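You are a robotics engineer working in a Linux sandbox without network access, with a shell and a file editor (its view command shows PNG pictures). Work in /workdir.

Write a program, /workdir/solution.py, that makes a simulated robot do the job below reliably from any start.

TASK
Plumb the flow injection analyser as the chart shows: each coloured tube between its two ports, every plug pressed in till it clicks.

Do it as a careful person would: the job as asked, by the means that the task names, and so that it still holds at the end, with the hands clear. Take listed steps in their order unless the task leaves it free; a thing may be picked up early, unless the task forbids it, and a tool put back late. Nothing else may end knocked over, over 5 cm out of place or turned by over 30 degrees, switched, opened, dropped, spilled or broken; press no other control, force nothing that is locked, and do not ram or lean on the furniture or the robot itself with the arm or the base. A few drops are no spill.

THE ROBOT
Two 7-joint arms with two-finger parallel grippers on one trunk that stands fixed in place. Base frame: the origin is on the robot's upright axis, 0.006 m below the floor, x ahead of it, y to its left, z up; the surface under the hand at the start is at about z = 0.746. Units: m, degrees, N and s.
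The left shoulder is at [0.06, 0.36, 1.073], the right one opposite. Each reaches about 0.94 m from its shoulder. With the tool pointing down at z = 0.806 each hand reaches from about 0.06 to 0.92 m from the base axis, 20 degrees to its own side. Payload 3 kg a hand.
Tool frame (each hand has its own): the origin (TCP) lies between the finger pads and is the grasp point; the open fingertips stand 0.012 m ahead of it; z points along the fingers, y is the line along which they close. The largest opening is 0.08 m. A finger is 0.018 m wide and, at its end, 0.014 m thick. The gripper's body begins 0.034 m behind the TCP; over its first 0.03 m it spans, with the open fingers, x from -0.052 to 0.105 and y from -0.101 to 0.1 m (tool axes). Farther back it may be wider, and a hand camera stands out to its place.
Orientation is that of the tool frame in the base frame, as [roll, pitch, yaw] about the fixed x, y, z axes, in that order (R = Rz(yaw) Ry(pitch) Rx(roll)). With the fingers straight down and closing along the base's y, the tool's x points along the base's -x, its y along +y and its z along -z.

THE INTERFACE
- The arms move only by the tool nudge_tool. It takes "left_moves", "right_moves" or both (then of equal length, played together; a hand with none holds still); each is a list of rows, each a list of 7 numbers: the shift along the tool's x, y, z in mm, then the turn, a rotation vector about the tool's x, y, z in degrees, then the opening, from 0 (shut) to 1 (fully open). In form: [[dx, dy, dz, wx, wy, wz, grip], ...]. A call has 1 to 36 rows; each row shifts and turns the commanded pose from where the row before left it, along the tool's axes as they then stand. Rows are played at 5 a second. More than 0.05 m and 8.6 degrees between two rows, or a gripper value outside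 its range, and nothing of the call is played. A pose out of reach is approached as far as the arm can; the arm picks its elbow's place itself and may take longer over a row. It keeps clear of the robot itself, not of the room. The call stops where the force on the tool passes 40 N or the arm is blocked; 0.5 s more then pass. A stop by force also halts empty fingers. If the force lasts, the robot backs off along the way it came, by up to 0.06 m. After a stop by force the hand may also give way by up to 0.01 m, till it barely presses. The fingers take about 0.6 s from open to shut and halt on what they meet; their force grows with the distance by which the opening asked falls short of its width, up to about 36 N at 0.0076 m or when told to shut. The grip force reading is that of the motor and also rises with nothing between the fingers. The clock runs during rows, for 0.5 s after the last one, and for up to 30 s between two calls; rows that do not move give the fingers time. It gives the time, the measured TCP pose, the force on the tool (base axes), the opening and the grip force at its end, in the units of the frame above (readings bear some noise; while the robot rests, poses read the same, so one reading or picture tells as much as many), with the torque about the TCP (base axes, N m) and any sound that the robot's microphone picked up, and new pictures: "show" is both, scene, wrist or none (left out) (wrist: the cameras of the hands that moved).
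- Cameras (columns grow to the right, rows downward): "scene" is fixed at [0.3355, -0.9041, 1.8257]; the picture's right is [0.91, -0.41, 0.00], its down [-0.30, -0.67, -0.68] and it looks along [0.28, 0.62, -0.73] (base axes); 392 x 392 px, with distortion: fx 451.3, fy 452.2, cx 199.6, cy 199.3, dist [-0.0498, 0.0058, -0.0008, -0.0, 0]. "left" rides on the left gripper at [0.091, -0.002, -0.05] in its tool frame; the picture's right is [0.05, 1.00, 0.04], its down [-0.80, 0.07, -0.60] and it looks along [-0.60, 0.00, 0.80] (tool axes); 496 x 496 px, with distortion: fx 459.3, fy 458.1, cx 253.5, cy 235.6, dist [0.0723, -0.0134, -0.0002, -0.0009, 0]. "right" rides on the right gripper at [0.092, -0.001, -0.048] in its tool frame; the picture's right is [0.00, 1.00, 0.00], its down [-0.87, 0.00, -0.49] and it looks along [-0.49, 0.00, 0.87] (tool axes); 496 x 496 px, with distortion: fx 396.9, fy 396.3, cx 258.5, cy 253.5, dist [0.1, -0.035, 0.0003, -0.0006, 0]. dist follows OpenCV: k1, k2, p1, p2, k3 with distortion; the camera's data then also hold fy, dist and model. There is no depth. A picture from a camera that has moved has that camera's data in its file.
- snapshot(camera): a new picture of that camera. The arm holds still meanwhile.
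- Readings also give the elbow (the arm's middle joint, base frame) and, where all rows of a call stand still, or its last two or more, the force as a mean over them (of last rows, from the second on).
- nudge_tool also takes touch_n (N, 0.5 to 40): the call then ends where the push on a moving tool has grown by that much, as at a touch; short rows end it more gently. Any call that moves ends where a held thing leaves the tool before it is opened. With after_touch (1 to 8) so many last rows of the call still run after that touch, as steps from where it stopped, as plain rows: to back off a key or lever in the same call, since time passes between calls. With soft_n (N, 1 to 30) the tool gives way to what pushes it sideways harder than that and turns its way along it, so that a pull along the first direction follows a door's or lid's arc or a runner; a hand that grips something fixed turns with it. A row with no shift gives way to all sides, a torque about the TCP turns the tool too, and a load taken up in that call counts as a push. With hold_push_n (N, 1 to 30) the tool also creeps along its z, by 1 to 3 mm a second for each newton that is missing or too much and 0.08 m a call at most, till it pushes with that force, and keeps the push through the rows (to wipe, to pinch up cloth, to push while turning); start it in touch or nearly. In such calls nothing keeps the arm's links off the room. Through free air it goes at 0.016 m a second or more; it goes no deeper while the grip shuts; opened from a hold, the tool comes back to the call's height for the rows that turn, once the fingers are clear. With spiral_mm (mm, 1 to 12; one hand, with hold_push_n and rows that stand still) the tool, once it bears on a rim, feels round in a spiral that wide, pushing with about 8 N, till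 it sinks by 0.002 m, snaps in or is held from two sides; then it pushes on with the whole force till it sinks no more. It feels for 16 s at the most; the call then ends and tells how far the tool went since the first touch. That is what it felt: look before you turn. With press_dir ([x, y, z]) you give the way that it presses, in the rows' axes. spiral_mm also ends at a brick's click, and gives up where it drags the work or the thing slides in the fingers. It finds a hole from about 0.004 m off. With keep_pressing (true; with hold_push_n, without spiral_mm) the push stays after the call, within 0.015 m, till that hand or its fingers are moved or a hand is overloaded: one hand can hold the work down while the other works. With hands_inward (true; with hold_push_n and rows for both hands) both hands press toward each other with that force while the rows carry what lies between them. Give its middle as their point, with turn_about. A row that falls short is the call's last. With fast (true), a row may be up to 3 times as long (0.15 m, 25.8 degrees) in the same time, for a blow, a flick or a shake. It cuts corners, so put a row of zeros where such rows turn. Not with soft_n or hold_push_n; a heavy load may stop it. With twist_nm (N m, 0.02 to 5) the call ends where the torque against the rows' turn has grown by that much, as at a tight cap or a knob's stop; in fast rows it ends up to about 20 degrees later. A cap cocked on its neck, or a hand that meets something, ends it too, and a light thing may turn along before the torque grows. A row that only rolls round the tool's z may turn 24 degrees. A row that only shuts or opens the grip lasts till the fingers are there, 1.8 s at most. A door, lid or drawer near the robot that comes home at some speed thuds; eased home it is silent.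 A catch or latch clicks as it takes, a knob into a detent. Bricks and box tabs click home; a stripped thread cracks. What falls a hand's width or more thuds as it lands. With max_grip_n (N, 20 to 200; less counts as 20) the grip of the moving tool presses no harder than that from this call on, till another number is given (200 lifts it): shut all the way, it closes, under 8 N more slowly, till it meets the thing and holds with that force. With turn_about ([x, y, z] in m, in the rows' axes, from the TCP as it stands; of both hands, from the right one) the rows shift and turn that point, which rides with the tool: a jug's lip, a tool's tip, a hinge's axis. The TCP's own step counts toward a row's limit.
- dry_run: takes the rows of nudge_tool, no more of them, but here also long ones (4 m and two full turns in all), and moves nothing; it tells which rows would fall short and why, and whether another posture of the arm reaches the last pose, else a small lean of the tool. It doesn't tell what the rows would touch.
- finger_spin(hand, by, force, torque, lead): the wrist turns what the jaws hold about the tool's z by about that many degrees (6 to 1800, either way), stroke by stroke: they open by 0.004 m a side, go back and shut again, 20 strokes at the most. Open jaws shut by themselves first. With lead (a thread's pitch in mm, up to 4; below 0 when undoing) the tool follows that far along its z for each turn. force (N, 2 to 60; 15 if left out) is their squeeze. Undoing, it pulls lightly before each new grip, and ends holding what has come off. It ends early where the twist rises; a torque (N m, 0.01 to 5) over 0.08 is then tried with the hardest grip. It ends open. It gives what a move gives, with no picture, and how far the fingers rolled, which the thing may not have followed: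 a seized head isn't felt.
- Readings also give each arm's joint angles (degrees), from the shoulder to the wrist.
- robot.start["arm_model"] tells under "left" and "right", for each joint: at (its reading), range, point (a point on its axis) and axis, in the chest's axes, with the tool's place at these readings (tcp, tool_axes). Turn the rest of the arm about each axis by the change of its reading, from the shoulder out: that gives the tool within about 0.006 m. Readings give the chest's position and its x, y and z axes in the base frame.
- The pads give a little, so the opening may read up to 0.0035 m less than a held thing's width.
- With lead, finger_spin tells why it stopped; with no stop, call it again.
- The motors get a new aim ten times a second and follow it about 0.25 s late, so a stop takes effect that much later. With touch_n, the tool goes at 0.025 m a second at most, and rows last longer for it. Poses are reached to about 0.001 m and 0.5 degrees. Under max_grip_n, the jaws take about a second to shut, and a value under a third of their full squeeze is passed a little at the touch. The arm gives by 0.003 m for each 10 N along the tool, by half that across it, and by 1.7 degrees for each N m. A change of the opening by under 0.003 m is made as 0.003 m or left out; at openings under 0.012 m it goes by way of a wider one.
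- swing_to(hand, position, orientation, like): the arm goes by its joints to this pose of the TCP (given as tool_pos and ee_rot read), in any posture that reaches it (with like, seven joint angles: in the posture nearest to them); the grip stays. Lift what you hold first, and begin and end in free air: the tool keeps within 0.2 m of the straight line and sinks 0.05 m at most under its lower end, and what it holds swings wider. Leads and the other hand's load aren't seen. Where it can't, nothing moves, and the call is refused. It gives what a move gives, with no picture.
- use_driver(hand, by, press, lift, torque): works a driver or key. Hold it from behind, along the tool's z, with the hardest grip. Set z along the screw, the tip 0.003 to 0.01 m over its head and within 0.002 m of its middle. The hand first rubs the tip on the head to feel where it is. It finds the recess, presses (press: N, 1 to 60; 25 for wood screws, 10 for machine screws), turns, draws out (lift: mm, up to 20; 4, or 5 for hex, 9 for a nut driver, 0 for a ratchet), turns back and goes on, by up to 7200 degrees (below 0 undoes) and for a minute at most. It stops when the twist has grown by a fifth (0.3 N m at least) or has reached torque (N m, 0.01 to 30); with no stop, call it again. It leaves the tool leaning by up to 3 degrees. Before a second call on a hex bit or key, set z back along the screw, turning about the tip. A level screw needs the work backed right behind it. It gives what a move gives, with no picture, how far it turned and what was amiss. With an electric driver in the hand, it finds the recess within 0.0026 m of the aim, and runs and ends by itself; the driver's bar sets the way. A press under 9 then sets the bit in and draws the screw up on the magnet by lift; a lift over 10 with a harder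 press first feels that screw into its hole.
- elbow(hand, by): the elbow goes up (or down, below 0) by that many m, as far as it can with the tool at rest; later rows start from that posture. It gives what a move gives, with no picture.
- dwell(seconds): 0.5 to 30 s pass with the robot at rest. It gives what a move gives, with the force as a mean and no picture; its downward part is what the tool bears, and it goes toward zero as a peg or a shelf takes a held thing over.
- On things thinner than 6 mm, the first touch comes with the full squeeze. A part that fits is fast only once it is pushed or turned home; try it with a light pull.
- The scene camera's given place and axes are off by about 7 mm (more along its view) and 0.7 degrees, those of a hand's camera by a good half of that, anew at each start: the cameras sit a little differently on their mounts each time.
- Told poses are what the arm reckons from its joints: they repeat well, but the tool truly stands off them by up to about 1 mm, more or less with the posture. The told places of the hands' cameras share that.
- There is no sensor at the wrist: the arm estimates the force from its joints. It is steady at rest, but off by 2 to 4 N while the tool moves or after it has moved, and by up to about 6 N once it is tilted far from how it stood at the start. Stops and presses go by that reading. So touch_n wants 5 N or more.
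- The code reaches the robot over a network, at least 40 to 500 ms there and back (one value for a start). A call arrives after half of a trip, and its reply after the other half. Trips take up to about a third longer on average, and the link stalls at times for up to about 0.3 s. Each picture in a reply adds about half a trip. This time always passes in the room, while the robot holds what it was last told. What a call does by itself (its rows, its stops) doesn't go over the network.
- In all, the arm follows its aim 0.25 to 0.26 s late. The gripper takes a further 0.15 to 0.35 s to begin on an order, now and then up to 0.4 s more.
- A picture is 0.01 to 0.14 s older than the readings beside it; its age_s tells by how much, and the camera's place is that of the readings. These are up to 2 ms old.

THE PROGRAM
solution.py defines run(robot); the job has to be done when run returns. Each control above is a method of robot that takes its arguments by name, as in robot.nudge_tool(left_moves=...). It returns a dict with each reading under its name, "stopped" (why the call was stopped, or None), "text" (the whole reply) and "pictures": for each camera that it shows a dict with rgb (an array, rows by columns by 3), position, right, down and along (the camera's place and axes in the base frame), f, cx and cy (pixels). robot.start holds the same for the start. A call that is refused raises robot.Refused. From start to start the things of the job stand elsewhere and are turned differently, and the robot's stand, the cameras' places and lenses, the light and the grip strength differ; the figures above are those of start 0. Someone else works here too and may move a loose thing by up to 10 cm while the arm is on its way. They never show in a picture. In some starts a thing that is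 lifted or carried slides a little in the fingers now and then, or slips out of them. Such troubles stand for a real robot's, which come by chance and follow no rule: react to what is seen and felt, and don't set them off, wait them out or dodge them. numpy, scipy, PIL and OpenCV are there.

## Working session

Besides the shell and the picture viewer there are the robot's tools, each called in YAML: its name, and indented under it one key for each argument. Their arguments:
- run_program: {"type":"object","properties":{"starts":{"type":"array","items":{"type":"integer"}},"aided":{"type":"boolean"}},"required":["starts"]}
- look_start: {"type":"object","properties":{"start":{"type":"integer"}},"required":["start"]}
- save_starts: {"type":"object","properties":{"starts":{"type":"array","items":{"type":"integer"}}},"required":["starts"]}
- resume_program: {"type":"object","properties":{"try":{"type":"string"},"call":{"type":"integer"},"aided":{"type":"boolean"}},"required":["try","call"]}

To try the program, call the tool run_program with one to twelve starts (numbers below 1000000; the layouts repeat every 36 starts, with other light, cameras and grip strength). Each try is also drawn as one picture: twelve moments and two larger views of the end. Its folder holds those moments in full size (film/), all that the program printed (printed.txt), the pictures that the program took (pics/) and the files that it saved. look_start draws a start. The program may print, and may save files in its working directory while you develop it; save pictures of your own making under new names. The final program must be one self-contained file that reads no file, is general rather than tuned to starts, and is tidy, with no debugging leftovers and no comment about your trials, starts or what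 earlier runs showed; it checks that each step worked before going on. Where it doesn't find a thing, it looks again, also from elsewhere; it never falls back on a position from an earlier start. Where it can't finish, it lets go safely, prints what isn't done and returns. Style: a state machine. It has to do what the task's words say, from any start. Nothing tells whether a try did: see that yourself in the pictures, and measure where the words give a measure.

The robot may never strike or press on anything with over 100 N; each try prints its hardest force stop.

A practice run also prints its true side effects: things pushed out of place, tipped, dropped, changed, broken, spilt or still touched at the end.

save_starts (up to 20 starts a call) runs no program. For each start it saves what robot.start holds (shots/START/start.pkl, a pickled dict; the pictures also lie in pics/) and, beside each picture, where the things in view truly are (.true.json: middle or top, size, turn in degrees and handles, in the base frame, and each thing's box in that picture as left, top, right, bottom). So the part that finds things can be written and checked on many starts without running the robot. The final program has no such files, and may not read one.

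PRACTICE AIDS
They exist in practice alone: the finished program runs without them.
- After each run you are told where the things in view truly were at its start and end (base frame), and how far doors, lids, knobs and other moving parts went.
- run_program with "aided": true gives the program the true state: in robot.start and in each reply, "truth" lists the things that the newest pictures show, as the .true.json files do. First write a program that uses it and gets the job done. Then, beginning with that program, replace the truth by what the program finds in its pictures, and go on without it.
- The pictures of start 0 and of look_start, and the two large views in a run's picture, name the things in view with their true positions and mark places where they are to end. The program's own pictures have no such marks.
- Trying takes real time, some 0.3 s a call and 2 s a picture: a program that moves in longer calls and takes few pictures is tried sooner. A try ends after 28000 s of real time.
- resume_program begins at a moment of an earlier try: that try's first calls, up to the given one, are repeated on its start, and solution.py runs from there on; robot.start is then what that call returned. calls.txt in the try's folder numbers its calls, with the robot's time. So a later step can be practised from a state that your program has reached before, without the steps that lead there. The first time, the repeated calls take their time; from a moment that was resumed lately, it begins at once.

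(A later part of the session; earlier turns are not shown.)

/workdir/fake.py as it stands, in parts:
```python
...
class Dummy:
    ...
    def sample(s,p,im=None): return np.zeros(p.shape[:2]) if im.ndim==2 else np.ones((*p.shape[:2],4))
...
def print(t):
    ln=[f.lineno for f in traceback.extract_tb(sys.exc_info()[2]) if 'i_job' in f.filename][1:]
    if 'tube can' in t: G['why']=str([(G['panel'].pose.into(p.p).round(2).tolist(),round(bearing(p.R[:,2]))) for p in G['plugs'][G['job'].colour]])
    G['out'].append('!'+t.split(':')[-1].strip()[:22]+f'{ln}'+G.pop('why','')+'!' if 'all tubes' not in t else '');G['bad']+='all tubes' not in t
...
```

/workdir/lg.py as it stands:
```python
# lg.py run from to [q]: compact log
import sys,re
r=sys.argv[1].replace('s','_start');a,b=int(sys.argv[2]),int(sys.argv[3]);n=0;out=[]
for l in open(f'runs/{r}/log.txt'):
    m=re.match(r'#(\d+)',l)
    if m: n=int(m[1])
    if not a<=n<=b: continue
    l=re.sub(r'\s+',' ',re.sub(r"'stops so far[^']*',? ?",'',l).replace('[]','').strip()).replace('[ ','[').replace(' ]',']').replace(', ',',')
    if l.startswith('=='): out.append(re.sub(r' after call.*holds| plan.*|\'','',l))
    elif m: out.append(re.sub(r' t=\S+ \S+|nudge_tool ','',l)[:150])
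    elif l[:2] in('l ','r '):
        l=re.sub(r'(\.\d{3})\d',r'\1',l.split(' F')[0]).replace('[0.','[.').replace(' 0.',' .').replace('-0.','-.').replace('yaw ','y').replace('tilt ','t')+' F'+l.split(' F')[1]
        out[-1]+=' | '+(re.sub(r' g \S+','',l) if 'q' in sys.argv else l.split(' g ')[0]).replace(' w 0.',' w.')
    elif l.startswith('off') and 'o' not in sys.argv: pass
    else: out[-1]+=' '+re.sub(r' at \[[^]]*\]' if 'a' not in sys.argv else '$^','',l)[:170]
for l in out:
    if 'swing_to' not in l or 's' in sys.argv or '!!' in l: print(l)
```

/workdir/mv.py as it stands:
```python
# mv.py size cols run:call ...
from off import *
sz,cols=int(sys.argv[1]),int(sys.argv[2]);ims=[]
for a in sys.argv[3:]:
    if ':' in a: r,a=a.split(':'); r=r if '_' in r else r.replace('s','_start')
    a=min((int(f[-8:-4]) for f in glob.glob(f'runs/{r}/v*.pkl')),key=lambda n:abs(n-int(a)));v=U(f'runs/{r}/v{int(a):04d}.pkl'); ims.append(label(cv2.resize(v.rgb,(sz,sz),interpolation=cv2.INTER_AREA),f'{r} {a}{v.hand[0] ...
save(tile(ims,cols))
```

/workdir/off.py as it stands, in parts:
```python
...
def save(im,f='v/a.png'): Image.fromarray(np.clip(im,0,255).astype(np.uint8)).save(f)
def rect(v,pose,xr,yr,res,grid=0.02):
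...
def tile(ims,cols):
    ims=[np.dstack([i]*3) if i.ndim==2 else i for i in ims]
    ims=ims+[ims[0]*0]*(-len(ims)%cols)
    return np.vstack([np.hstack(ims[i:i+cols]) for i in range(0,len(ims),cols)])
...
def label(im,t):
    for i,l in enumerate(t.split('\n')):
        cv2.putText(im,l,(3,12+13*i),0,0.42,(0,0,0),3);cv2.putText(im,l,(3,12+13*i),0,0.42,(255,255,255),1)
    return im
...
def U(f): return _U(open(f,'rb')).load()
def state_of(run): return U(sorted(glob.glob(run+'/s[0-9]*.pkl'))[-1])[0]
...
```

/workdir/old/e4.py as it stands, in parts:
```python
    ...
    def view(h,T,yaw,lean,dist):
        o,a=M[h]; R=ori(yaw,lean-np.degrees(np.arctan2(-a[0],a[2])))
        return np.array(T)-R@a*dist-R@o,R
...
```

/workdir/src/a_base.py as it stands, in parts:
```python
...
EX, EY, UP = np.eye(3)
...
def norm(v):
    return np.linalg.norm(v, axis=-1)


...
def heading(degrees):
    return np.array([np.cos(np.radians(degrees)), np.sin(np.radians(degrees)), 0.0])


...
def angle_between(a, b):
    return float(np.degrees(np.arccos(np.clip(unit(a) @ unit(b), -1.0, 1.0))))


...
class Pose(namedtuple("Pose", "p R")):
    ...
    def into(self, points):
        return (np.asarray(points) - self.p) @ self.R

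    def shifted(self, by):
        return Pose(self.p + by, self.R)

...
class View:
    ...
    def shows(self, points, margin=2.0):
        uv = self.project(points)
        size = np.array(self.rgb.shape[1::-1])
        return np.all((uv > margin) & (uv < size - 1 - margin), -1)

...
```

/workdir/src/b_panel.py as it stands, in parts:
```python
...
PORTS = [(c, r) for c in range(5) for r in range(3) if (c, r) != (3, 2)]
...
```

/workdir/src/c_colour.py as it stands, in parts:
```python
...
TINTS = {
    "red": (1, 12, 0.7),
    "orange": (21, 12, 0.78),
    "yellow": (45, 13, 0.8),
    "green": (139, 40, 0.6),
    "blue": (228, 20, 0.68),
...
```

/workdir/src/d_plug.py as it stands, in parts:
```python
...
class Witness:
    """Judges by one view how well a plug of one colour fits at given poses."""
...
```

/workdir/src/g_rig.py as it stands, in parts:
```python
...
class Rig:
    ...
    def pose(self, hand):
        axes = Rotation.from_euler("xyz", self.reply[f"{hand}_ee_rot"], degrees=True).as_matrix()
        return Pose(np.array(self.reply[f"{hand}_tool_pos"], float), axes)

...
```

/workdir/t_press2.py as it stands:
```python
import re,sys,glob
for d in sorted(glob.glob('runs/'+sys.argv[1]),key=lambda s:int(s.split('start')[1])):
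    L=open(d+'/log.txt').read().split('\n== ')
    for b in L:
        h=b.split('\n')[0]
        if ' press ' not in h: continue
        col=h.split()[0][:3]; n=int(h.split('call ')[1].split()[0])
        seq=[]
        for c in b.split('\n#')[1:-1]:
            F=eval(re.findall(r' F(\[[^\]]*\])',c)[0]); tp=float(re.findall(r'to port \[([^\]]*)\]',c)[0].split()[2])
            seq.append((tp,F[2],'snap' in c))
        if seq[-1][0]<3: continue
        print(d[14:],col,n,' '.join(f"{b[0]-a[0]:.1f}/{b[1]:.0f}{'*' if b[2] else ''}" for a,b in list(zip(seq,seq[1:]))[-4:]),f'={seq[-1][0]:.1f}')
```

```bash
cd /workdir && python t_press2.py '015*' | paste - - | cut -c1-130
```

```text
4 blu 93 0.5/16 0.8/19 2.4/21 3.9/17* =11.2	4 blu 133 0.8/14 0.4/16 0.5/18 4.0/15* =9.2
4 yel 200 0.9/14 0.4/15 1.1/19 3.9/16* =10.4	4 yel 239 1.1/12 0.5/15 0.8/18 3.3/16* =7.5
4 red 313 0.9/13 0.5/15 1.1/19 3.5/15* =8.6	4 red 351 0.5/14 0.3/18 2.9/18 2.0/19* =9.6
4 gre 420 0.5/16 1.1/19 1.0/20 4.2/17* =9.5	4 gre 458 0.4/13 1.4/14 0.8/19 3.9/16* =10.6
4 ora 541 1.1/15 1.1/16 2.9/15 1.6/17* =10.7	4 ora 581 0.8/13 0.3/15 0.7/18 3.2/15* =6.9
4 pur 649 0.8/15 0.8/19 2.0/18 2.5/17* =9.1	4 pur 689 0.7/12 0.5/14 1.0/16 4.3/15* =10.3
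4 bla 758 0.6/20 0.9/22 3.4/18 1.4/21* =10.3	4 bla 800 1.0/14 0.4/16 0.6/19 4.3/18* =9.2
5 blu 82 0.5/14 0.6/17 0.5/19 4.0/15* =8.6	5 blu 122 0.5/14 0.5/17 0.5/19 4.1/18* =8.3
5 yel 205 0.4/14 0.7/17 0.5/19 3.5/17* =6.9	5 yel 242 0.7/13 0.5/16 0.6/19 2.9/17* =7.3
5 red 318 0.9/11 0.9/13 0.4/16 2.9/14* =6.8	5 red 354 0.6/15 0.5/18 0.7/20 4.3/16* =8.7
5 gre 423 0.9/17 0.3/18 1.9/20 2.4/20* =8.5	5 gre 461 0.2/15 0.7/17 2.8/16 1.4/17* =7.9
5 ora 548 0.3/15 0.7/19 2.4/18 1.8/20* =8.5	5 ora 586 1.1/14 0.4/17 0.7/20 3.5/18* =7.8
5 pur 659 0.8/14 0.8/18 0.5/20 3.6/18* =8.1	5 pur 712 1.3/13 0.4/15 0.7/18 2.8/17* =7.0
5 bla 777 0.8/13 0.8/17 0.4/19 3.5/17* =7.3	5 bla 812 0.8/16 0.8/20 2.4/19 1.8/21* =8.6
6 blu 137 1.0/10 0.4/13 0.9/17 3.7/14* =8.4	6 blu 175 1.0/10 0.8/13 0.8/17 2.7/16* =7.1
6 yel 314 0.9/12 0.4/15 0.7/18 3.6/15* =7.9	6 yel 351 0.9/12 0.3/16 1.1/20 3.6/16* =8.1
6 red 435 0.8/17 0.9/19 2.7/18 1.7/18* =9.3	6 red 474 0.7/8 1.4/12 0.3/15 3.2/14* =7.0
6 gre 538 0.5/12 0.5/15 0.5/18 3.9/15* =9.3	6 gre 578 0.5/13 0.7/15 2.9/15 1.4/18* =8.8
6 ora 654 0.4/15 1.1/18 2.4/17 1.8/18* =9.7	6 ora 695 1.0/15 0.7/18 2.9/15 1.4/17* =9.4
6 pur 774 0.8/11 0.9/16 0.5/17 3.5/17* =8.1	6 pur 810 0.6/14 0.5/16 2.7/16 1.4/18* =8.7
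6 bla 888 0.8/13 0.8/17 0.9/19 3.1/16* =8.3	6 bla 943 0.8/14 0.8/18 1.7/17 2.4/17* =7.7
7 blu 81 0.8/9 0.4/10 0.6/15 2.8/14* =7.0	7 blu 119 0.5/10 0.6/14 0.5/18 3.2/15* =6.9
7 yel 186 0.6/15 0.5/17 0.4/20 4.0/16* =8.7	7 yel 241 0.4/11 0.9/15 2.2/13 2.1/17* =8.7
7 red 307 0.6/12 0.7/14 0.4/16 4.0/16* =7.8	7 red 344 1.0/13 0.4/16 0.6/19 4.2/15* =8.6
7 gre 413 0.5/15 0.7/18 0.5/21 3.8/20* =7.4	7 gre 450 0.7/14 1.0/18 0.3/19 3.4/16* =9.2
7 ora 516 0.5/13 0.5/16 2.1/17 2.4/18* =8.9	7 ora 556 0.4/13 0.7/16 2.1/18 2.6/19* =8.8
7 pur 630 0.9/15 0.8/18 0.5/20 3.2/16* =8.3	7 pur 668 0.5/15 0.6/18 1.2/21 3.7/18* =8.9
7 bla 747 0.8/14 0.4/18 0.8/20 2.9/18* =7.3	7 bla 785 0.9/13 0.5/17 0.7/21 3.7/19* =8.1
8 blu 114 0.4/14 0.6/17 0.5/20 3.9/16* =8.1	8 blu 151 0.8/12 0.8/15 0.5/17 3.9/13* =8.1
8 yel 218 0.5/17 0.4/20 2.7/18 1.7/20* =8.6	8 yel 257 0.7/16 0.5/18 2.7/17 1.6/18* =8.4
8 red 325 0.8/16 0.8/20 0.4/22 3.3/19* =7.6	8 red 363 0.8/14 0.8/16 0.5/19 3.5/16* =7.7
8 gre 431 0.4/16 0.6/20 0.6/22 3.9/20* =8.4	8 gre 470 0.4/17 0.3/18 0.9/22 3.8/19* =8.2
8 ora 538 1.2/11 0.5/12 0.3/16 3.5/14* =7.3	8 ora 579 0.5/15 0.6/18 0.5/20 4.1/17* =8.4
8 pur 647 0.7/15 0.4/17 0.5/20 4.0/18* =8.7	8 pur 685 0.6/25 0.2/28 2.2/27 4.7/23* =11.5
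8 bla 753 1.2/12 0.4/15 0.5/19 3.2/18* =7.2	8 bla 796 0.9/13 0.5/16 0.9/18 4.0/14* =8.2
9 blu 115 0.9/14 0.5/16 1.0/19 3.8/17* =7.9	9 blu 153 0.5/16 0.8/20 2.0/19 2.2/20* =8.0
9 yel 220 0.7/16 0.6/20 2.1/18 1.8/19* =8.1	9 yel 259 0.3/15 0.7/18 1.3/20 2.9/19* =7.5
9 red 343 0.8/16 0.4/17 0.6/20 3.9/17* =8.3	9 red 382 0.5/16 0.7/19 2.6/17 1.5/18* =8.6
9 gre 462 0.9/15 0.5/16 1.2/18 2.8/16* =7.7	9 gre 499 0.6/18 1.8/20 0.4/22 0.7/25* =6.7
9 ora 566 0.2/14 0.7/16 0.5/18 4.1/15* =8.7	9 ora 603 1.5/13 0.7/15 0.7/18 3.0/16* =7.0
9 pur 668 0.4/14 0.6/17 2.4/16 2.1/16* =8.7	9 pur 706 0.4/15 0.9/18 1.7/18 2.4/20* =8.9
9 bla 778 0.8/13 0.6/16 0.7/20 3.3/17* =7.7	9 bla 835 1.0/12 0.5/14 0.9/18 3.0/18* =6.8
9 bla 878 0.7/15 1.1/18 1.3/18 2.2/19* =8.1	10 blu 76 0.5/15 0.8/19 0.5/20 2.7/19* =7.5
10 blu 115 0.8/13 0.3/15 0.4/18 4.2/14* =8.8	10 yel 181 0.7/14 0.6/16 0.9/20 2.7/18* =7.9
10 yel 219 0.7/12 0.4/15 0.8/16 3.5/17* =8.5	10 red 286 0.4/13 0.8/16 0.4/18 3.7/16* =8.3
10 red 324 0.7/16 0.5/19 1.9/18 2.2/18* =8.5	10 gre 424 0.5/16 0.6/18 0.5/20 2.8/20* =6.8
10 gre 461 0.6/15 0.6/17 2.7/16 1.8/18* =9.0	10 ora 544 0.5/14 0.8/18 0.5/20 3.7/19* =8.7
10 ora 584 0.4/13 0.5/16 0.6/19 4.2/16* =9.6	10 pur 655 0.7/15 0.6/18 0.9/20 3.9/15* =10.0
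10 pur 694 0.7/14 0.5/17 0.4/18 3.8/17* =9.1	10 bla 763 0.5/13 0.4/16 0.8/18 3.7/17* =8.7
10 bla 809 0.6/16 0.6/18 1.5/20 2.3/20* =8.3	11 blu 119 0.4/13 0.6/17 0.7/18 3.6/18* =8.5
11 blu 157 1.1/13 0.3/15 0.9/17 3.8/14* =8.3	11 yel 224 0.6/10 0.9/15 0.3/16 3.5/17* =7.8
11 yel 261 0.4/13 0.7/17 2.0/18 2.1/17* =7.9	11 red 343 0.5/12 0.6/14 0.5/17 4.0/14* =8.0
11 red 380 0.4/14 1.0/18 1.9/18 2.5/19* =9.2	11 gre 455 0.8/11 1.1/15 0.5/18 3.9/16* =9.9
11 gre 493 2.0/22 0.5/27 0.0/30 0.2/33 =7.5	11 gre 534 1.7/20 0.4/23 0.2/29 0.3/32 =7.2
11 gre 556 0.0/13 0.4/16 1.0/20 3.3/17* =8.4	11 ora 640 1.1/13 0.3/16 0.7/20 3.5/17* =8.3
11 ora 677 0.7/16 0.5/20 2.6/19 1.9/22* =8.3	11 pur 789 0.2/16 0.5/19 0.5/22 4.0/18* =7.9
11 pur 828 0.8/16 0.7/18 0.3/21 4.3/19* =8.8	11 bla 952 1.1/14 0.3/16 0.7/20 3.9/19* =8.6
11 bla 991 0.9/11 0.5/14 0.6/17 2.9/16* =7.7	12 blu 113 0.9/15 0.7/19 0.5/21 3.7/18* =7.6
12 blu 151 0.6/12 0.5/16 0.5/19 4.0/16* =8.2	12 yel 218 0.7/14 0.4/16 0.4/18 3.1/18* =7.5
12 yel 256 1.0/15 0.6/19 0.8/21 3.7/17* =8.8	12 red 323 0.5/14 0.8/16 0.7/19 3.4/16* =8.0
12 red 362 0.3/11 0.5/13 0.5/16 3.4/14* =7.5	12 gre 444 0.4/16 0.4/20 3.3/18 1.3/22* =8.2
12 gre 484 0.8/14 0.8/17 0.5/19 3.2/18* =7.7	12 ora 570 0.5/13 0.7/16 0.3/19 4.0/16* =8.3
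12 ora 608 0.7/12 0.5/14 0.5/18 3.9/15* =7.9	12 pur 711 0.8/12 0.8/16 0.4/18 2.8/17* =7.0
12 pur 748 0.8/12 0.6/14 0.8/17 3.7/15* =8.3	12 bla 832 0.6/13 0.6/16 0.4/17 3.4/16* =7.6
12 bla 878 0.6/11 0.6/14 0.7/17 3.2/14* =7.2	13 blu 116 0.6/14 0.5/16 0.6/19 3.5/21* =9.0
13 blu 156 0.8/12 0.5/14 0.7/17 4.0/15* =8.8	13 yel 225 0.9/12 0.4/15 2.1/16 1.6/16* =8.2
13 yel 264 0.5/13 0.6/16 0.6/18 3.8/15* =9.1	13 red 333 0.4/16 0.5/18 0.9/22 3.9/19* =9.4
13 red 371 0.5/16 0.7/19 0.5/21 3.9/17* =9.0	13 gre 435 0.9/11 0.7/15 0.5/18 4.0/16* =9.1
13 gre 474 1.6/11 0.6/14 0.8/16 3.6/16* =8.9	13 ora 553 0.6/14 0.5/17 0.5/19 3.1/18* =9.0
13 ora 591 0.6/15 0.6/19 0.4/22 3.5/20* =8.2	13 pur 695 0.4/16 0.7/18 0.7/21 3.4/17* =8.9
13 pur 734 0.3/14 0.6/16 0.7/20 3.3/17* =7.8	13 bla 805 1.5/20 0.8/24 0.2/28 0.1/31 =7.1
13 bla 843 1.0/27 1.8/29 1.9/29 0.0/32 =11.1	13 bla 865 2.1/22 0.2/25 0.1/29 0.1/32 =8.1
13 bla 894 0.5/23 0.2/25 0.1/30 0.2/32* =6.8	13 bla 951 0.6/13 0.7/16 0.7/18 3.9/15* =8.7
14 blu 89 0.3/11 0.8/14 2.7/12 1.7/14* =9.2	14 blu 128 0.5/13 0.4/15 1.1/18 2.9/16* =8.1
14 yel 195 0.6/11 1.0/14 0.5/17 3.0/17* =7.8	14 yel 234 0.5/10 0.8/14 0.5/17 4.0/15* =9.0
14 red 337 0.6/13 0.7/16 0.7/19 3.2/17* =8.6	14 red 377 0.9/10 0.8/14 0.5/17 3.0/15* =7.6
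14 gre 455 0.9/11 0.8/15 0.2/16 4.3/15* =9.3	14 gre 493 0.9/12 0.5/16 0.7/19 3.4/17* =9.2
14 ora 594 0.4/15 1.0/19 1.2/19 3.0/18* =9.0	14 ora 633 1.0/14 0.4/16 2.9/14 1.6/18* =9.9
14 pur 702 0.4/13 0.8/16 0.5/19 3.8/18* =8.7	14 pur 740 0.4/13 0.7/16 0.6/20 3.9/16* =8.9
14 bla 815 0.5/15 0.8/18 0.5/20 3.8/19* =9.1	14 bla 854 1.1/13 0.8/16 0.5/20 3.9/18* =8.6
16 blu 134 1.7/9 0.7/12 0.6/14 4.1/13* =8.4	16 blu 172 0.3/14 0.3/16 1.1/20 3.3/16* =8.1
16 yel 272 0.5/11 0.6/14 0.8/17 2.8/16* =6.8	16 yel 311 0.8/7 0.9/9 0.5/13 3.4/12* =7.3
16 red 405 0.8/13 0.9/17 0.3/19 3.8/17* =8.8	16 red 442 0.8/9 0.8/12 0.4/16 3.7/13* =8.8
16 gre 519 0.9/12 0.2/14 0.9/16 3.1/13* =7.6	16 gre 557 1.1/12 0.3/15 0.8/18 3.8/15* =8.3
16 ora 624 0.5/13 0.9/16 0.7/19 3.5/15* =8.7	16 ora 662 1.0/11 0.8/15 0.5/19 3.8/13* =8.3
16 pur 772 0.5/12 0.8/15 2.2/14 2.1/16* =8.2	16 pur 829 0.2/14 0.8/18 0.7/21 3.1/20* =7.5
16 pur 873 1.0/11 0.6/15 0.5/16 3.9/16* =7.9	16 bla 984 0.1/14 1.3/18 1.6/20 1.2/20* =7.1
16 bla 1051 0.9/18 0.4/21 2.0/22 1.0/24* =7.8	16 bla 1114 1.0/16 0.4/18 2.3/19 1.5/18* =8.0
16 bla 1245 0.5/15 0.8/17 1.4/19 1.4/22* =7.0	16 bla 1306 1.0/15 0.5/19 1.9/20 1.6/21* =7.6
16 bla 1375 0.5/16 1.1/18 1.8/20 2.1/20* =9.0	16 bla 1446 1.7/23 1.4/25 0.1/30 0.1/35 =7.7
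16 bla 1468 0.3/13 0.7/16 1.8/16 2.3/16* =7.5	
```

```bash
cd /workdir && cat > t_pinch.py <<'E'
from off import *
for r in sorted(glob.glob('runs/'+sys.argv[1]),key=lambda s:int(s.split('start')[1])):
    d=state_of(r); P=d['panel']; vs=[U(f) for f in sorted(glob.glob(f'{r}/v*.pkl'))[-4:]]
    out=[]
    for c in TINTS:
        ws=[Witness(v,d['palettes'][v.hand],c,P.scale) for v in vs]
        for port in PORTS:
            if port in d['links'][c]: continue
            pts=P.port(port)+np.array([[rad*heading(a)+h*UP for a in range(0,360,6)] for rad in (.009,.011) for h in (.001,.002,.003,.004)])
            s=np.array([np.where(w.view.shows(pts),w.view.sample(pts,w.image)[...,0],.5) for w in ws])
            m=np.sort(s,0)[1].max()
            if m>.3: out.append(f'{c}@{port}:{m:.2f}')
    tr={}
    for v in vs:
        for t in v.truth or []:
            if 'plug' in t['name']:
                port=min(PORTS,key=lambda p:norm(P.port(p)-t['centre'])); tr[port]=(t['centre'][2],t.get('tilt'))
    z=np.median([x[0] for x in tr.values()]) if tr else 0
    print(r[5:],out,{p:(round(1000*(x[0]-z),1),x[1]) for p,x in tr.items() if abs(x[0]-z)>.0005 or (x[1] or 0)>2})
E
python t_pinch.py '015*'; python mv.py 496 3 015s13:733 749 795 015s9:489 492 493 015s11:483 486 549
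```

```text
015_start4 [] {(2, 2): (np.float64(1.0), 1)}
015_start5 ['red@(3, 0):0.32'] {(2, 1): (np.float64(1.0), 3)}
015_start6 ['orange@(0, 2):0.41'] {(1, 0): (np.float64(1.0), 1), (0, 1): (np.float64(1.0), 0), (2, 1): (np.float64(1.0), 1), (3, 0): (np.float64(1.0), 1)}
015_start7 ['orange@(0, 2):0.53', 'orange@(2, 1):0.41', 'orange@(3, 1):0.34'] {(0, 0): (np.float64(1.0), 1), (0, 1): (np.float64(-1.0), 1), (1, 1): (np.float64(-1.0), 0), (0, 2): (np.float64(-1.0), 1)}
015_start8 ['orange@(0, 2):0.50', 'orange@(2, 0):0.66', 'orange@(2, 1):0.56'] {(0, 0): (np.float64(-1.0), 1), (1, 1): (np.float64(-1.0), 1), (0, 1): (np.float64(-1.0), 1), (1, 2): (np.float64(-1.0), 1), (3, 0): (np.float64(1.0), 1)}
015_start9 ['red@(1, 2):0.84', 'orange@(0, 2):0.33', 'orange@(2, 1):0.44'] {(1, 2): (np.float64(2.0), 4), (2, 2): (np.float64(1.0), 1)}
015_start10 ['red@(2, 2):0.34', 'red@(3, 0):0.32'] {(0, 1): (np.float64(1.0), 0)}
015_start11 ['yellow@(1, 2):0.37'] {(1, 1): (np.float64(1.0), 0), (2, 1): (np.float64(1.0), 0), (0, 2): (np.float64(1.0), 1), (3, 0): (np.float64(1.0), 1)}
015_start12 ['orange@(0, 2):0.30'] {(1, 0): (np.float64(1.0), 1), (0, 1): (np.float64(1.0), 2), (0, 2): (np.float64(1.0), 1), (2, 0): (np.float64(1.0), 1)}
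015_start13 ['purple@(4, 1):0.77'] {(1, 1): (np.float64(1.0), 2), (0, 1): (np.float64(1.0), 0), (2, 0): (np.float64(1.0), 1)}
015_start14 ['orange@(0, 2):0.33', 'orange@(1, 2):0.40', 'orange@(2, 1):0.61', 'yellow@(1, 2):0.32'] {(2, 0): (np.float64(-1.0), 1), (2, 2): (np.float64(-1.0), 0)}
015_start16 ['orange@(0, 2):0.40', 'orange@(2, 1):0.33', 'yellow@(0, 0):0.31', 'yellow@(1, 0):0.72', 'purple@(4, 1):0.85'] {(1, 0): (np.float64(1.0), 1), (1, 1): (np.float64(1.0), 1), (0, 1): (np.float64(1.0), 0)}
```

View /workdir/v/a.png

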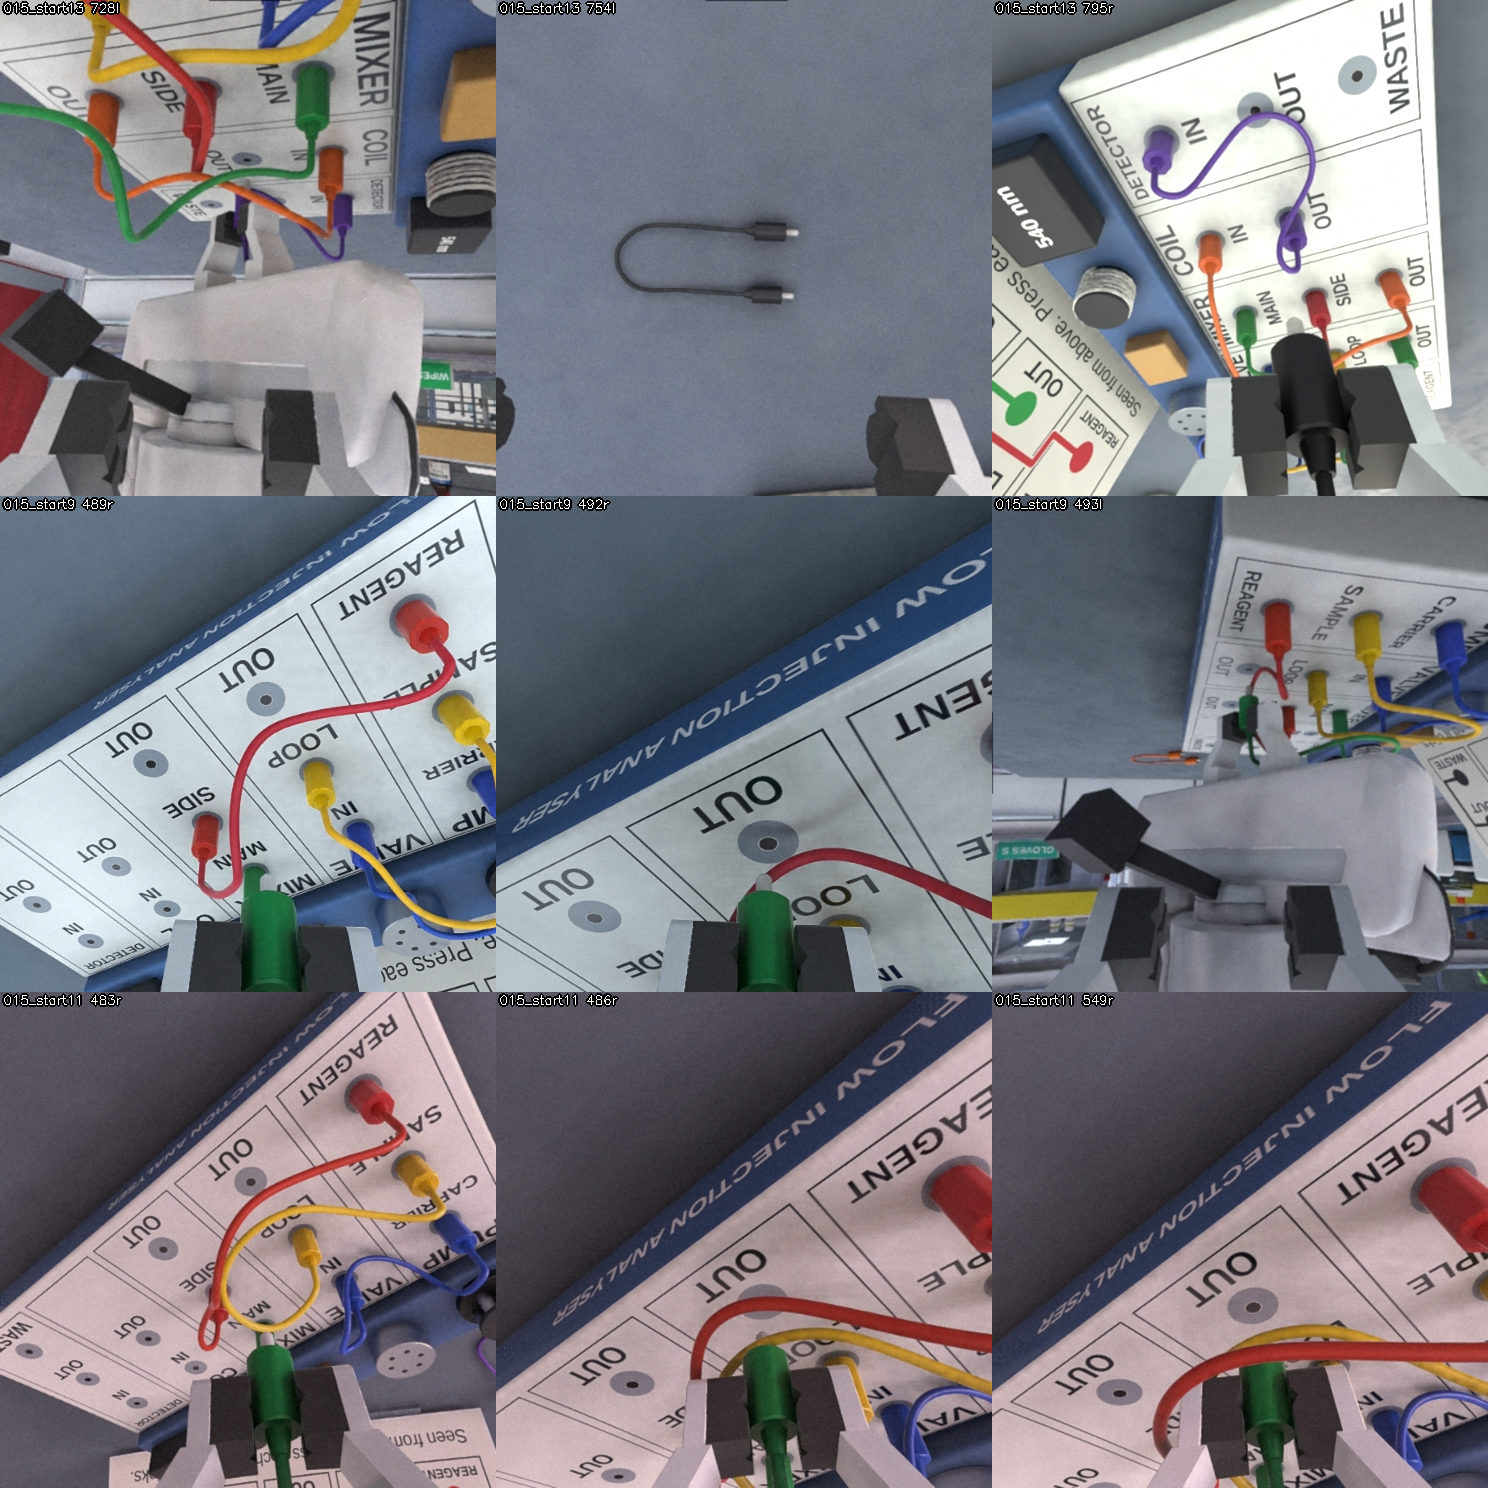

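```bash
cd /workdir && cat build.py x1.py; sed -n 795,802p runs/015_start13/calls.txt; head -3 runs/015_start13/calls.txt; sed -n 1,60p src/a_base.py
```

```text
# usage: build.py [final] [resume RUN CALL] [extra.py ...]
import sys,glob,base64,zlib
a=sys.argv[1:]
s=''.join(open(f).read() for f in sorted(glob.glob('src/[a-y]_*.py')))
if 'final' not in a:
    s+=open('src/z_debug.py').read()
    if 'resume' in a:
        i=a.index('resume');n=int(a[i+2])
        s+=f"RESUME = ({n}, {base64.b64encode(zlib.compress(open(f'{a[i+1]}/s{n:04d}.pkl','rb').read()))!r})\n"
    for f in a:
        if f.endswith('.py'): s+=open(f).read()
        elif '=' in f: s+=f+'\n'
compile(s,'solution.py','exec'); open('solution.py','w').write(s); print(len(s.splitlines()),'lines')
def run(robot):
    D['robot']=robot; job=Job(robot); rig=job.rig; h='left'
    def el(name): log('@',name,rig.reply['time'],np.degrees(rig.joints(h)).round().tolist(),rig.reply[h+'_elbow'],rig.pose(h).p,[x for x in rig.reply['text'].split('\n') if not x.startswith(('left_','right_','chest','time'))])
    def tryit(name,c,**k):
        try: rig.call(c,hand=h,**k); el(name)
        except Setback as e: log('@',name,e)
    def swing(name,p,q=None):
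        q=rig.chains[h].reach(p) if q is None else q
        tryit(name+str(np.degrees(q).round().tolist()),'swing_to',position=p.p.tolist(),orientation=Rotation.from_matrix(p.R).as_euler('xyz',degrees=True).tolist(),like=np.degrees(q).tolist())
    rig.travel({x:job.rest(x) for x in HANDS}); el('rest')
    P=[Pose(np.array([.47,.03,1.0]),fingers_down(-62,107)),Pose(np.array([.66,.23,1.0]),fingers_down(-94,48)),Pose(np.array([.45,0,1.2]),fingers_down(-90,-5)),Pose(np.array([.45,.02,1.12]),fingers_down(90,-58)),Pose(np.array([.7,0,.9]),fingers_down(-150))]
    for i in (0,1): rig.travel({h:P[i]}); el(f'P{i}')
    tryit('elbow+.3','elbow',by=.3); tryit('elbow+.3','elbow',by=.3); tryit('elbow-.03','elbow',by=-.03); tryit('elbow+.02','elbow',by=.02)
    swing('same',rig.pose(h))
    for i in (2,3,4,0):
        rig.travel({h:P[i]}); el(f'P{i}'); tryit('elbow+.1','elbow',by=.1)
    swing('rest',job.rest(h))
    for i in (3,2,4,0): swing(f'P{i}',P[i])
    swing('rest',job.rest(h)); swing('rest',job.rest(h))
    r=robot.dry_run(left_moves=[[0,0,10,0,0,0,1]]); log('@',{k:v for k,v in r.items() if k!='truth'})
    r=robot.snapshot(camera=h); log('@',list(r))
795 1298.7 s snapshot
796 1300.8 s nudge_tool
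797 1302.5 s nudge_tool
798 1302.7 s snapshot
799 1303.0 s snapshot
800 1304.7 s nudge_tool
801 1305.7 s nudge_tool
802 1306.6 s nudge_tool
1 2.6 s nudge_tool
2 2.9 s snapshot
3 3.2 s snapshot
"""Plumbs the flow injection analyser as its chart shows.

The plugs lie flat and the ports face up, so the two hands work together. The
helper takes a plug by its front and offers it; the fitter takes it from behind,
in line with its fingers, and presses it home. A state machine (class Job) picks
each step from what the hands hold and from what is seated, so that a slip or a
miss only leads back to an earlier state.

Lengths are in metres and angles in degrees.
"""
import contextlib
import functools
import itertools
from collections import Counter, namedtuple

import cv2
import numpy as np
from scipy import ndimage
from scipy.optimize import least_squares, linear_sum_assignment
from scipy.spatial import cKDTree
from scipy.spatial.distance import cdist
from scipy.spatial.transform import Rotation

# ---------------------------------------------------------------- geometry

EX, EY, UP = np.eye(3)
HANDS = ("left", "right")
SIDE = {"left": 1.0, "right": -1.0}
OTHER = {"left": "right", "right": "left"}


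def unit(v):
    v = np.asarray(v, float)
    return v / np.maximum(np.linalg.norm(v, axis=-1, keepdims=True), 1e-12)


def norm(v):
    return np.linalg.norm(v, axis=-1)


def turn(axis, degrees):
    return Rotation.from_rotvec(unit(axis) * np.radians(degrees)).as_matrix()


def heading(degrees):
    return np.array([np.cos(np.radians(degrees)), np.sin(np.radians(degrees)), 0.0])


def bearing(v):
    return float(np.degrees(np.arctan2(v[1], v[0])))


def wrap(degrees):
    return (degrees + 180.0) % 360.0 - 180.0


def angle_between(a, b):
    return float(np.degrees(np.arccos(np.clip(unit(a) @ unit(b), -1.0, 1.0))))
```

```bash
cd /workdir && python lg.py 015s16 928 1010 | grep -v "^#[0-9]* [12] to port" | cut -c1-230
```

```text
#928 6 | l [.523 .064 1.031] y-86 t106.8 F[-0.8,1.0,2.3] w.0398
#929 look left fit87 swung v[929,927] 0.71 [0.68 0.75] d=[3.4 -0.2 2.5] lean=[-3.8 -1.4] tilt 8.9
#930 5 | l [.526 .028 1.039] y-85 t112.6 F[-0.5,1.9,0.7] w.0398
#931 1 | l [.525 .028 1.038] y-84 t113.0 F[0.2,1.2,0.0] w.0121
== black bring_first {right: (rear,[-0.0,-0.0,-10.4],-90),left: (front,[4.9,0.0,14.0],12)}
#932 8 | l [.453 .072 1.050] y-69 t80.4 F[-0.6,-1.7,0.7] w.0121 | r [.523 -.015 1.105] y83 t2.8 F[0.4,0.3,-0.4] w.0121
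#933 8 | l [.478 .060 1.070] y-54 t48.0 F[-0.8,0.8,0.6] w.0121 | r [.549 -.028 .990] y75 t.0 F[1.4,-0.4,-0.7] w.0121
#936 6 | l [.547 .020 1.016] y-54 t48.0 F[-0.4,0.0,0.6] w.0121 | r [.619 -.068 .935] y75 t.0 F[-0.4,1.2,-0.3] w.0121
#937 look right
#938 6 | l [.546 .020 .933] y-54 t47.8 F[0.5,1.6,0.5] w.0121 | r [.618 -.067 .853] y75 t.1 F[1.0,-0.2,1.1] w.0121
#939 5 | l [.546 .021 .895] y-54 t47.8 F[-1.3,0.5,1.4] w.0121 | r [.619 -.067 .815] y75 t.1 F[0.4,0.5,-0.2] w.0121
== black line_up {right: (rear,[-0.0,-0.0,-10.4],-90),left: (front,[4.9,0.0,14.0],12)}
#940 look right
#941 look left anchor True [0.34 0.03 0.] anchor True [-0.9 0.2 0.] fit88 locate v[940,941] 0.69 [0.7 0.46] d=[1.8 0.5 -0.7] lean=[47.8 -2.9] tilt 56.6 !! black,line_up: no straight way
== black take_stock {right: (rear,[7.0,-1.3,-6.7],-33),left: (front,[4.9,0.0,14.0],12)}
#942 dwell 0 {'seconds': 1.0}
#943 10 | l [.546 .021 1.014] y-54 t48.2 F[-1.0,0.1,0.5] w.0121 | r [.618 -.067 .934] y75 t.1 F[0.2,1.6,-0.5] w.0121
== black bring_first {right: (rear,[7.0,-1.3,-6.7],-33),left: (front,[4.9,0.0,14.0],12)} !! black,bring_first: the port can't be reached with this grip
== black take_stock {right: (rear,[7.0,-1.3,-6.7],-33),left: (front,[4.9,0.0,14.0],12)}
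#944 dwell 0 {'seconds': 1.0}
== black bring_first {right: (rear,[7.0,-1.3,-6.7],-33),left: (front,[4.9,0.0,14.0],12)} !! black,bring_first: the port can't be reached with this grip
== black take_stock {right: (rear,[7.0,-1.3,-6.7],-33),left: (front,[4.9,0.0,14.0],12)}
#945 dwell 0 {'seconds': 1.0}
== black bring_first {right: (rear,[7.0,-1.3,-6.7],-33),left: (front,[4.9,0.0,14.0],12)} !! black,bring_first: the port can't be reached with this grip
== black take_stock {right: (rear,[7.0,-1.3,-6.7],-33),left: (front,[4.9,0.0,14.0],12)}
#946 dwell 0 {'seconds': 1.0}
== black put_down {right: (rear,[7.0,-1.3,-6.7],-33),left: (front,[4.9,0.0,14.0],12)}
== black change_hands {right: (rear,[7.0,-1.3,-6.7],-33),left: (front,[4.9,0.0,14.0],12)}
#947 8 | l [.477 .059 1.069] y-75 t59.7 F[-0.7,-0.2,0.8] w.0121 | r [.477 -.046 1.044] y75 t.1 F[1.3,0.8,-1.3] w.0121
#948 1 | r [.477 -.046 1.043] y75 t.1 F[1.2,1.0,-0.8] w.0401
#949 7 | l [.477 .058 1.100] y-75 t59.7 F[-0.6,-0.1,-0.2] w.0121 | r [.478 -.146 1.114] y75 t.1 F[0.1,0.8,0.2] w.0401
== black hand_over {left: (front,[4.9,0.0,14.0],12)}
#950 26 | l [.479 .015 1.107] y-94 t48.1 F[0.2,-0.1,1.7] w.0121 | r [.477 -.118 1.183] y-90 t57.8 F[-0.9,2.2,-0.6] w.0301
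#951 look right fit89 locate v[951] 0.60 [0.61] d=[-0.7 0.5 3.5] lean=[2.3 -0.9] tilt 60.1
#952 8 | r [.477 -.051 1.233] y-90 t60.2 F[-1.9,1.7,-1.2] w.0301
#953 13 | r [.477 -.026 1.125] y-90 t59.9 F[-1.0,1.5,-1.3] w.0301
#954 look right fit90 locate v[954,951] 0.62 [0.68 0.57] d=[1. -0.4 -2.4] lean=[-2.6 -0.2] tilt 57.6
#955 3 | r [.477 -.006 1.115] y-90 t57.8 F[-1.4,1.0,-0.7] w.0301
#956 1 | r [.477 -.007 1.115] y-90 t57.8 F[-0.8,0.7,-0.3] w.0121
#957 1 | l [.479 .015 1.107] y-94 t48.1 F[-0.7,0.8,1.6] w.03
#958 6 | l [.489 .060 1.111] y-94 t48.2 F[-0.5,-0.8,0.8] w.0301
== black catch {right: (rear,[-0.0,-0.0,-10.2],-90)}
#959 28 | l [.553 .149 1.020] y-115 t101.8 F[-1.5,1.0,1.4] w.0401 | r [.498 .000 1.22] y90 t4.8 F[1.2,0.8,0.2] w.0121
#960 4 | l [.553 .149 .996] y-115 t101.8 F[-1.7,1.3,2.4] w.0401 | r [.497 -.000 1.221] y90 t5.0 F[1.3,0.6,-0.3] w.0121
#961 look left
#962 7 | l [.487 .152 .999] y-85 t102.3 F[-1.9,-1.5,2.2] w.0401
#963 look left fit91 hang v[963,961] 0.79 [0.8 0.79] d=[0. 0. 0.] lean=[-0. -0.] tilt 53.0
#964 12 | l [.578 .092 1.029] y-190 t108.2 F[-1.2,0.4,1.9] w.0401 | r [.497 -.000 1.221] y90 t5.0 F[1.4,-1.0,0.5] w.0121
#965 8 | l [.564 .041 1.083] y-190 t108.3 F[-1.5,0.3,0.9] w.0401
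#966 look left
#967 6 | l [.539 .053 1.047] y-191 t107.8 F[-0.6,0.6,2.7] w.0401
#968 look left fit92 swung v[968,966] 0.72 [0.68 0.77] d=[0. -1.7 -1.6] lean=[5.6 2.4] tilt 54.2
#969 5 | l [.510 .026 1.059] y-189 t106.8 F[-1.7,-0.3,1.7] w.0401
#970 1 | l [.510 .026 1.059] y-189 t106.8 F[-1.6,-0.6,1.6] w.012
== black bring_first {right: (rear,[-0.0,-0.0,-10.2],-90),left: (front,[4.9,0.0,14.0],12)}
#971 10 | l [.470 .081 1.049] y-133 t80.9 F[-1.1,-0.4,2.7] w.012 | r [.505 -.024 1.105] y75 t2.6 F[1.1,-1.3,0.6] w.0121
#972 11 | l [.477 .060 1.070] y-77 t55.2 F[-1.4,-0.6,0.4] w.012 | r [.515 -.048 .990] y60 t.4 F[0.1,0.2,0.5] w.0121
#973 7 | l [.583 .040 1.014] y-77 t55.2 F[-1.3,0.6,0.4] w.012 | r [.618 -.068 .934] y60 t.0 F[0.9,0.2,-0.5] w.0121
#974 look right
#975 6 | l [.582 .040 .932] y-76 t55.6 F[-0.3,0.1,1.3] w.012 | r [.618 -.067 .853] y60 t.0 F[-0.2,-0.5,-0.9] w.0121
#976 5 | l [.583 .040 .895] y-77 t55.2 F[-0.4,-1.0,0.7] w.012 | r [.619 -.068 .814] y60 t.0 F[0.6,0.6,0.6] w.0121
== black line_up {right: (rear,[-0.0,-0.0,-10.2],-90),left: (front,[4.9,0.0,14.0],12)}
#977 look right
#978 look left anchor True [0.39 -0.04 0.] anchor True [-0.08 0.56 0.] fit93 locate v[977,978] 0.69 [0.68 0.7] d=[0.5 -0.3 0.] lean=[-0.5 1.1] tilt 1.2
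== black press {right: (rear,[-0.6,0.5,-10.2],-91),left: (front,[4.9,0.0,14.0],12)} mouth [0.6189 -0.0671 0.8028]
#994 2 ['heard: snap',] to port [0.11 -0.31 7.12] | r [.618 -.067 .795] y60 t1.0 F[-2.2,2.2,19.7] w.0121
#995 4 to port [0.12 -0.29 7.31] | r [.619 -.067 .795] y60 t.7 F[-2.0,2.8,-1.1] w.0121
== black release {right: (rear,[-0.6,0.5,-10.2],-91),left: (front,[4.9,0.0,14.0],12)}
#996 1 | r [.619 -.067 .796] y60 t1.2 F[-1.3,0.7,-0.9] w.0211
#997 3 | r [.619 -.067 .820] y60 t1.1 F[-0.1,-0.7,0.6] w.0211
#998 1 | r [.619 -.067 .820] y60 t1.1 F[-0.2,-0.7,0.6] w.0401
#999 10 ['heard: pop',] | r [.620 -.067 .931] y60 t1.1 F[1.6,0.7,0.4] w.0401
== black take_stock {left: (front,[4.9,0.0,14.0],12)}
#1000 dwell 0 {'seconds': 1.0}
#1001 1 | r [.62 -.067 .930] y60 t1.1 F[1.6,0.8,0.4] w.0401
#1002 8 | r [.618 -.066 1.010] y60 t1.1 F[-0.6,0.4,-0.4] w.0401
== black hand_over {left: (front,[4.9,0.0,14.0],12)}
#1003 9 | l [.583 .040 1.101] y-77 t55.1 F[0.0,0.4,1.1] w.012 | r [.619 -.067 1.100] y60 t1.1 F[0.2,0.5,-0.8] w.0301
#1004 23 | l [.487 .016 1.107] y-93 t48.6 F[0.8,0.9,2.3] w.012 | r [.487 -.121 1.190] y-85 t56.5 F[-1.6,1.8,-0.3] w.0301
#1005 4 | l [.479 .014 1.106] y-94 t47.6 F[-0.1,0.0,0.4] w.012 | r [.478 -.118 1.184] y-90 t57.9 F[-1.5,1.5,-0.6] w.0301
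#1006 look right fit94 locate v[1006] 0.69 [0.71] d=[-1.3 1.1 3.6] lean=[1.8 1.2] tilt 59.7
#1007 8 | r [.474 -.051 1.231] y-91 t59.6 F[-1.4,1.3,-1.3] w.0301
#1008 13 | r [.477 -.027 1.124] y-91 t59.6 F[-0.5,1.5,-1.5] w.0301
#1009 look right fit95 locate v[1009,1006] 0.71 [0.76 0.69] d=[1.6 -0.2 -3.2] lean=[-2.4 1.6] tilt 56.9
#1010 1 | r [.477 -.023 1.124] y-91 t57.2 F[-0.6,1.2,-0.6] w.0301
```

```bash
cd /workdir && python mv.py 400 4 015s16:866 867 937 940 941 974 977 978 1044 1045 1368 1369
```

```text
(no output)
```

View /workdir/v/a.png

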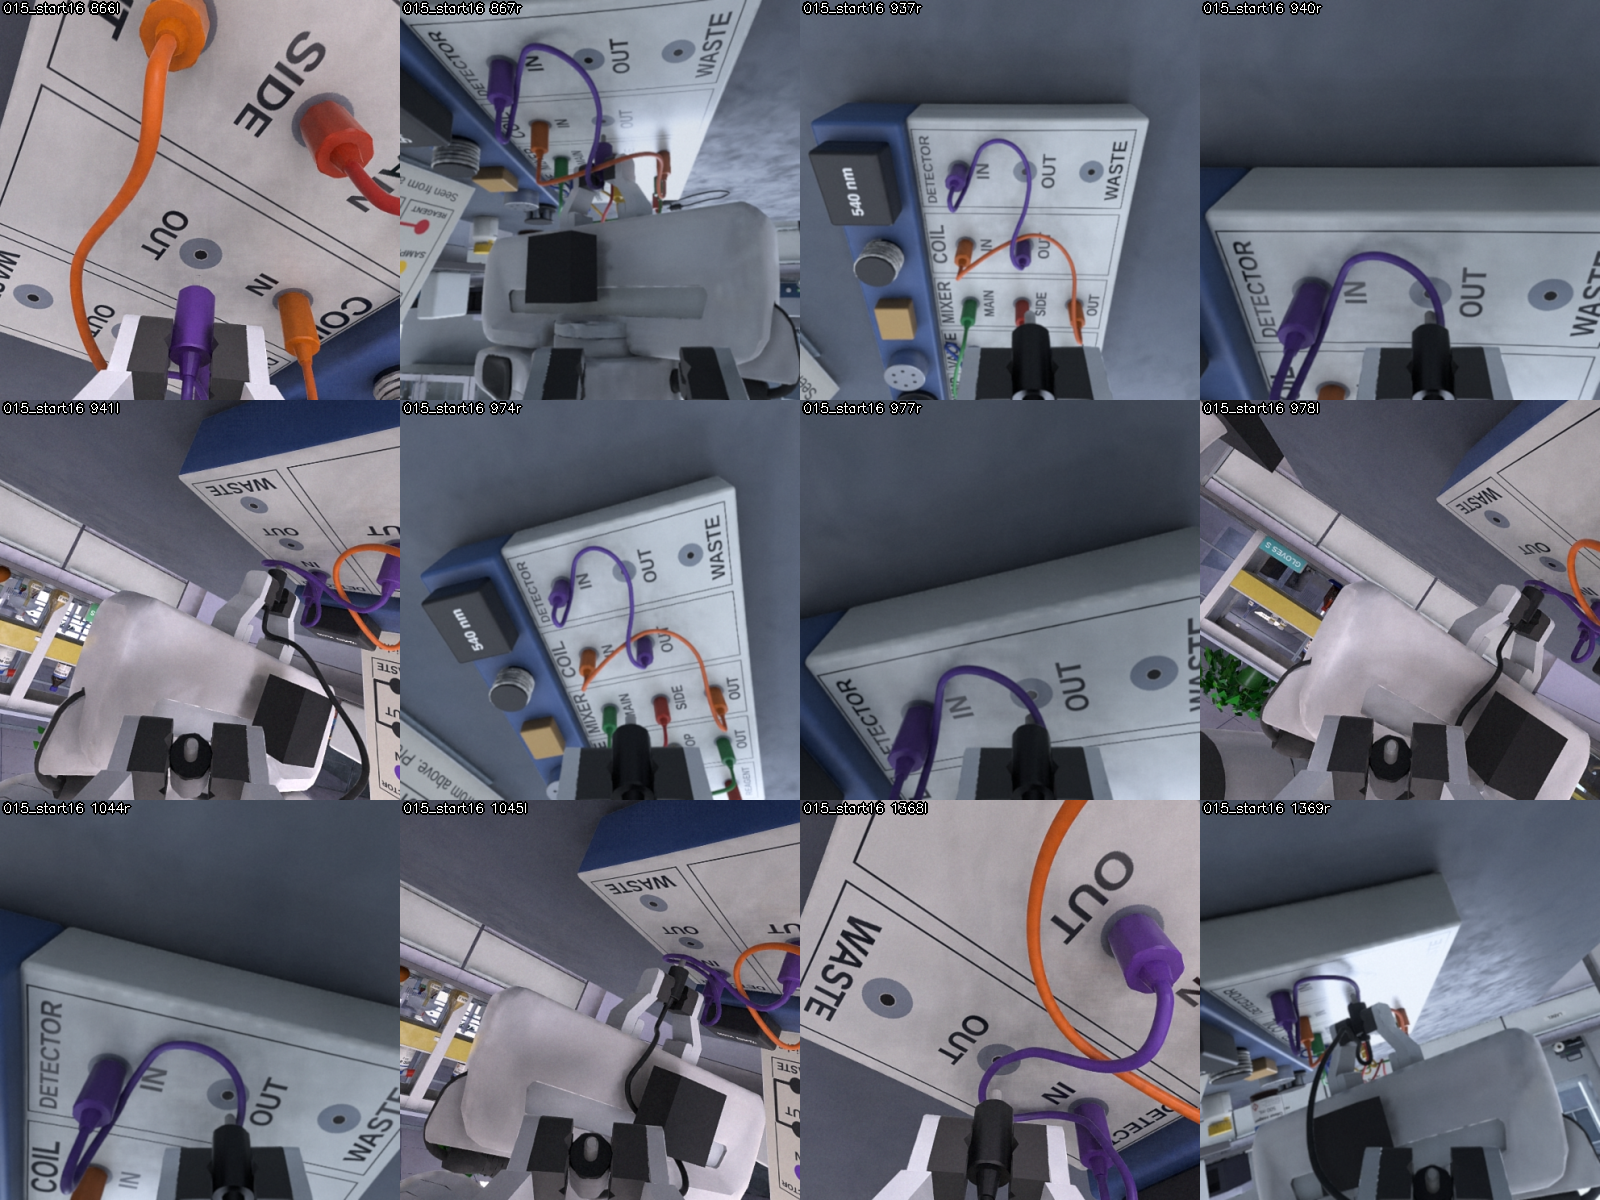

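```bash
cd /workdir && cat > me.py <<'E'
# me.py glob [k] : rectified end views
from off import *
ims=[]
for r in sorted(glob.glob('runs/'+sys.argv[1]),key=lambda s:int(s.split('start')[1])):
    d=state_of(r); P=d['panel']; vs=[U(f) for f in sorted(glob.glob(f'{r}/v*.pkl'))[-4:]]
    v=vs[int(sys.argv[2])] if len(sys.argv)>2 else min(vs,key=lambda v:angle_between(v.eye.p-P.pose.p,UP))
    im=rect(v,P.pose.shifted(.02*UP),(-.12,.14),(-.23,.23),.0009,0)[::-1,::-1].copy()
    ims.append(label(im,f"{r[5:]} yaw {P.yaw:.0f} eye {P.pose.into(v.eye.p).round(2)}"))
save(tile(ims,3))
E
python me.py '015*'
```

```text
(no output)
```

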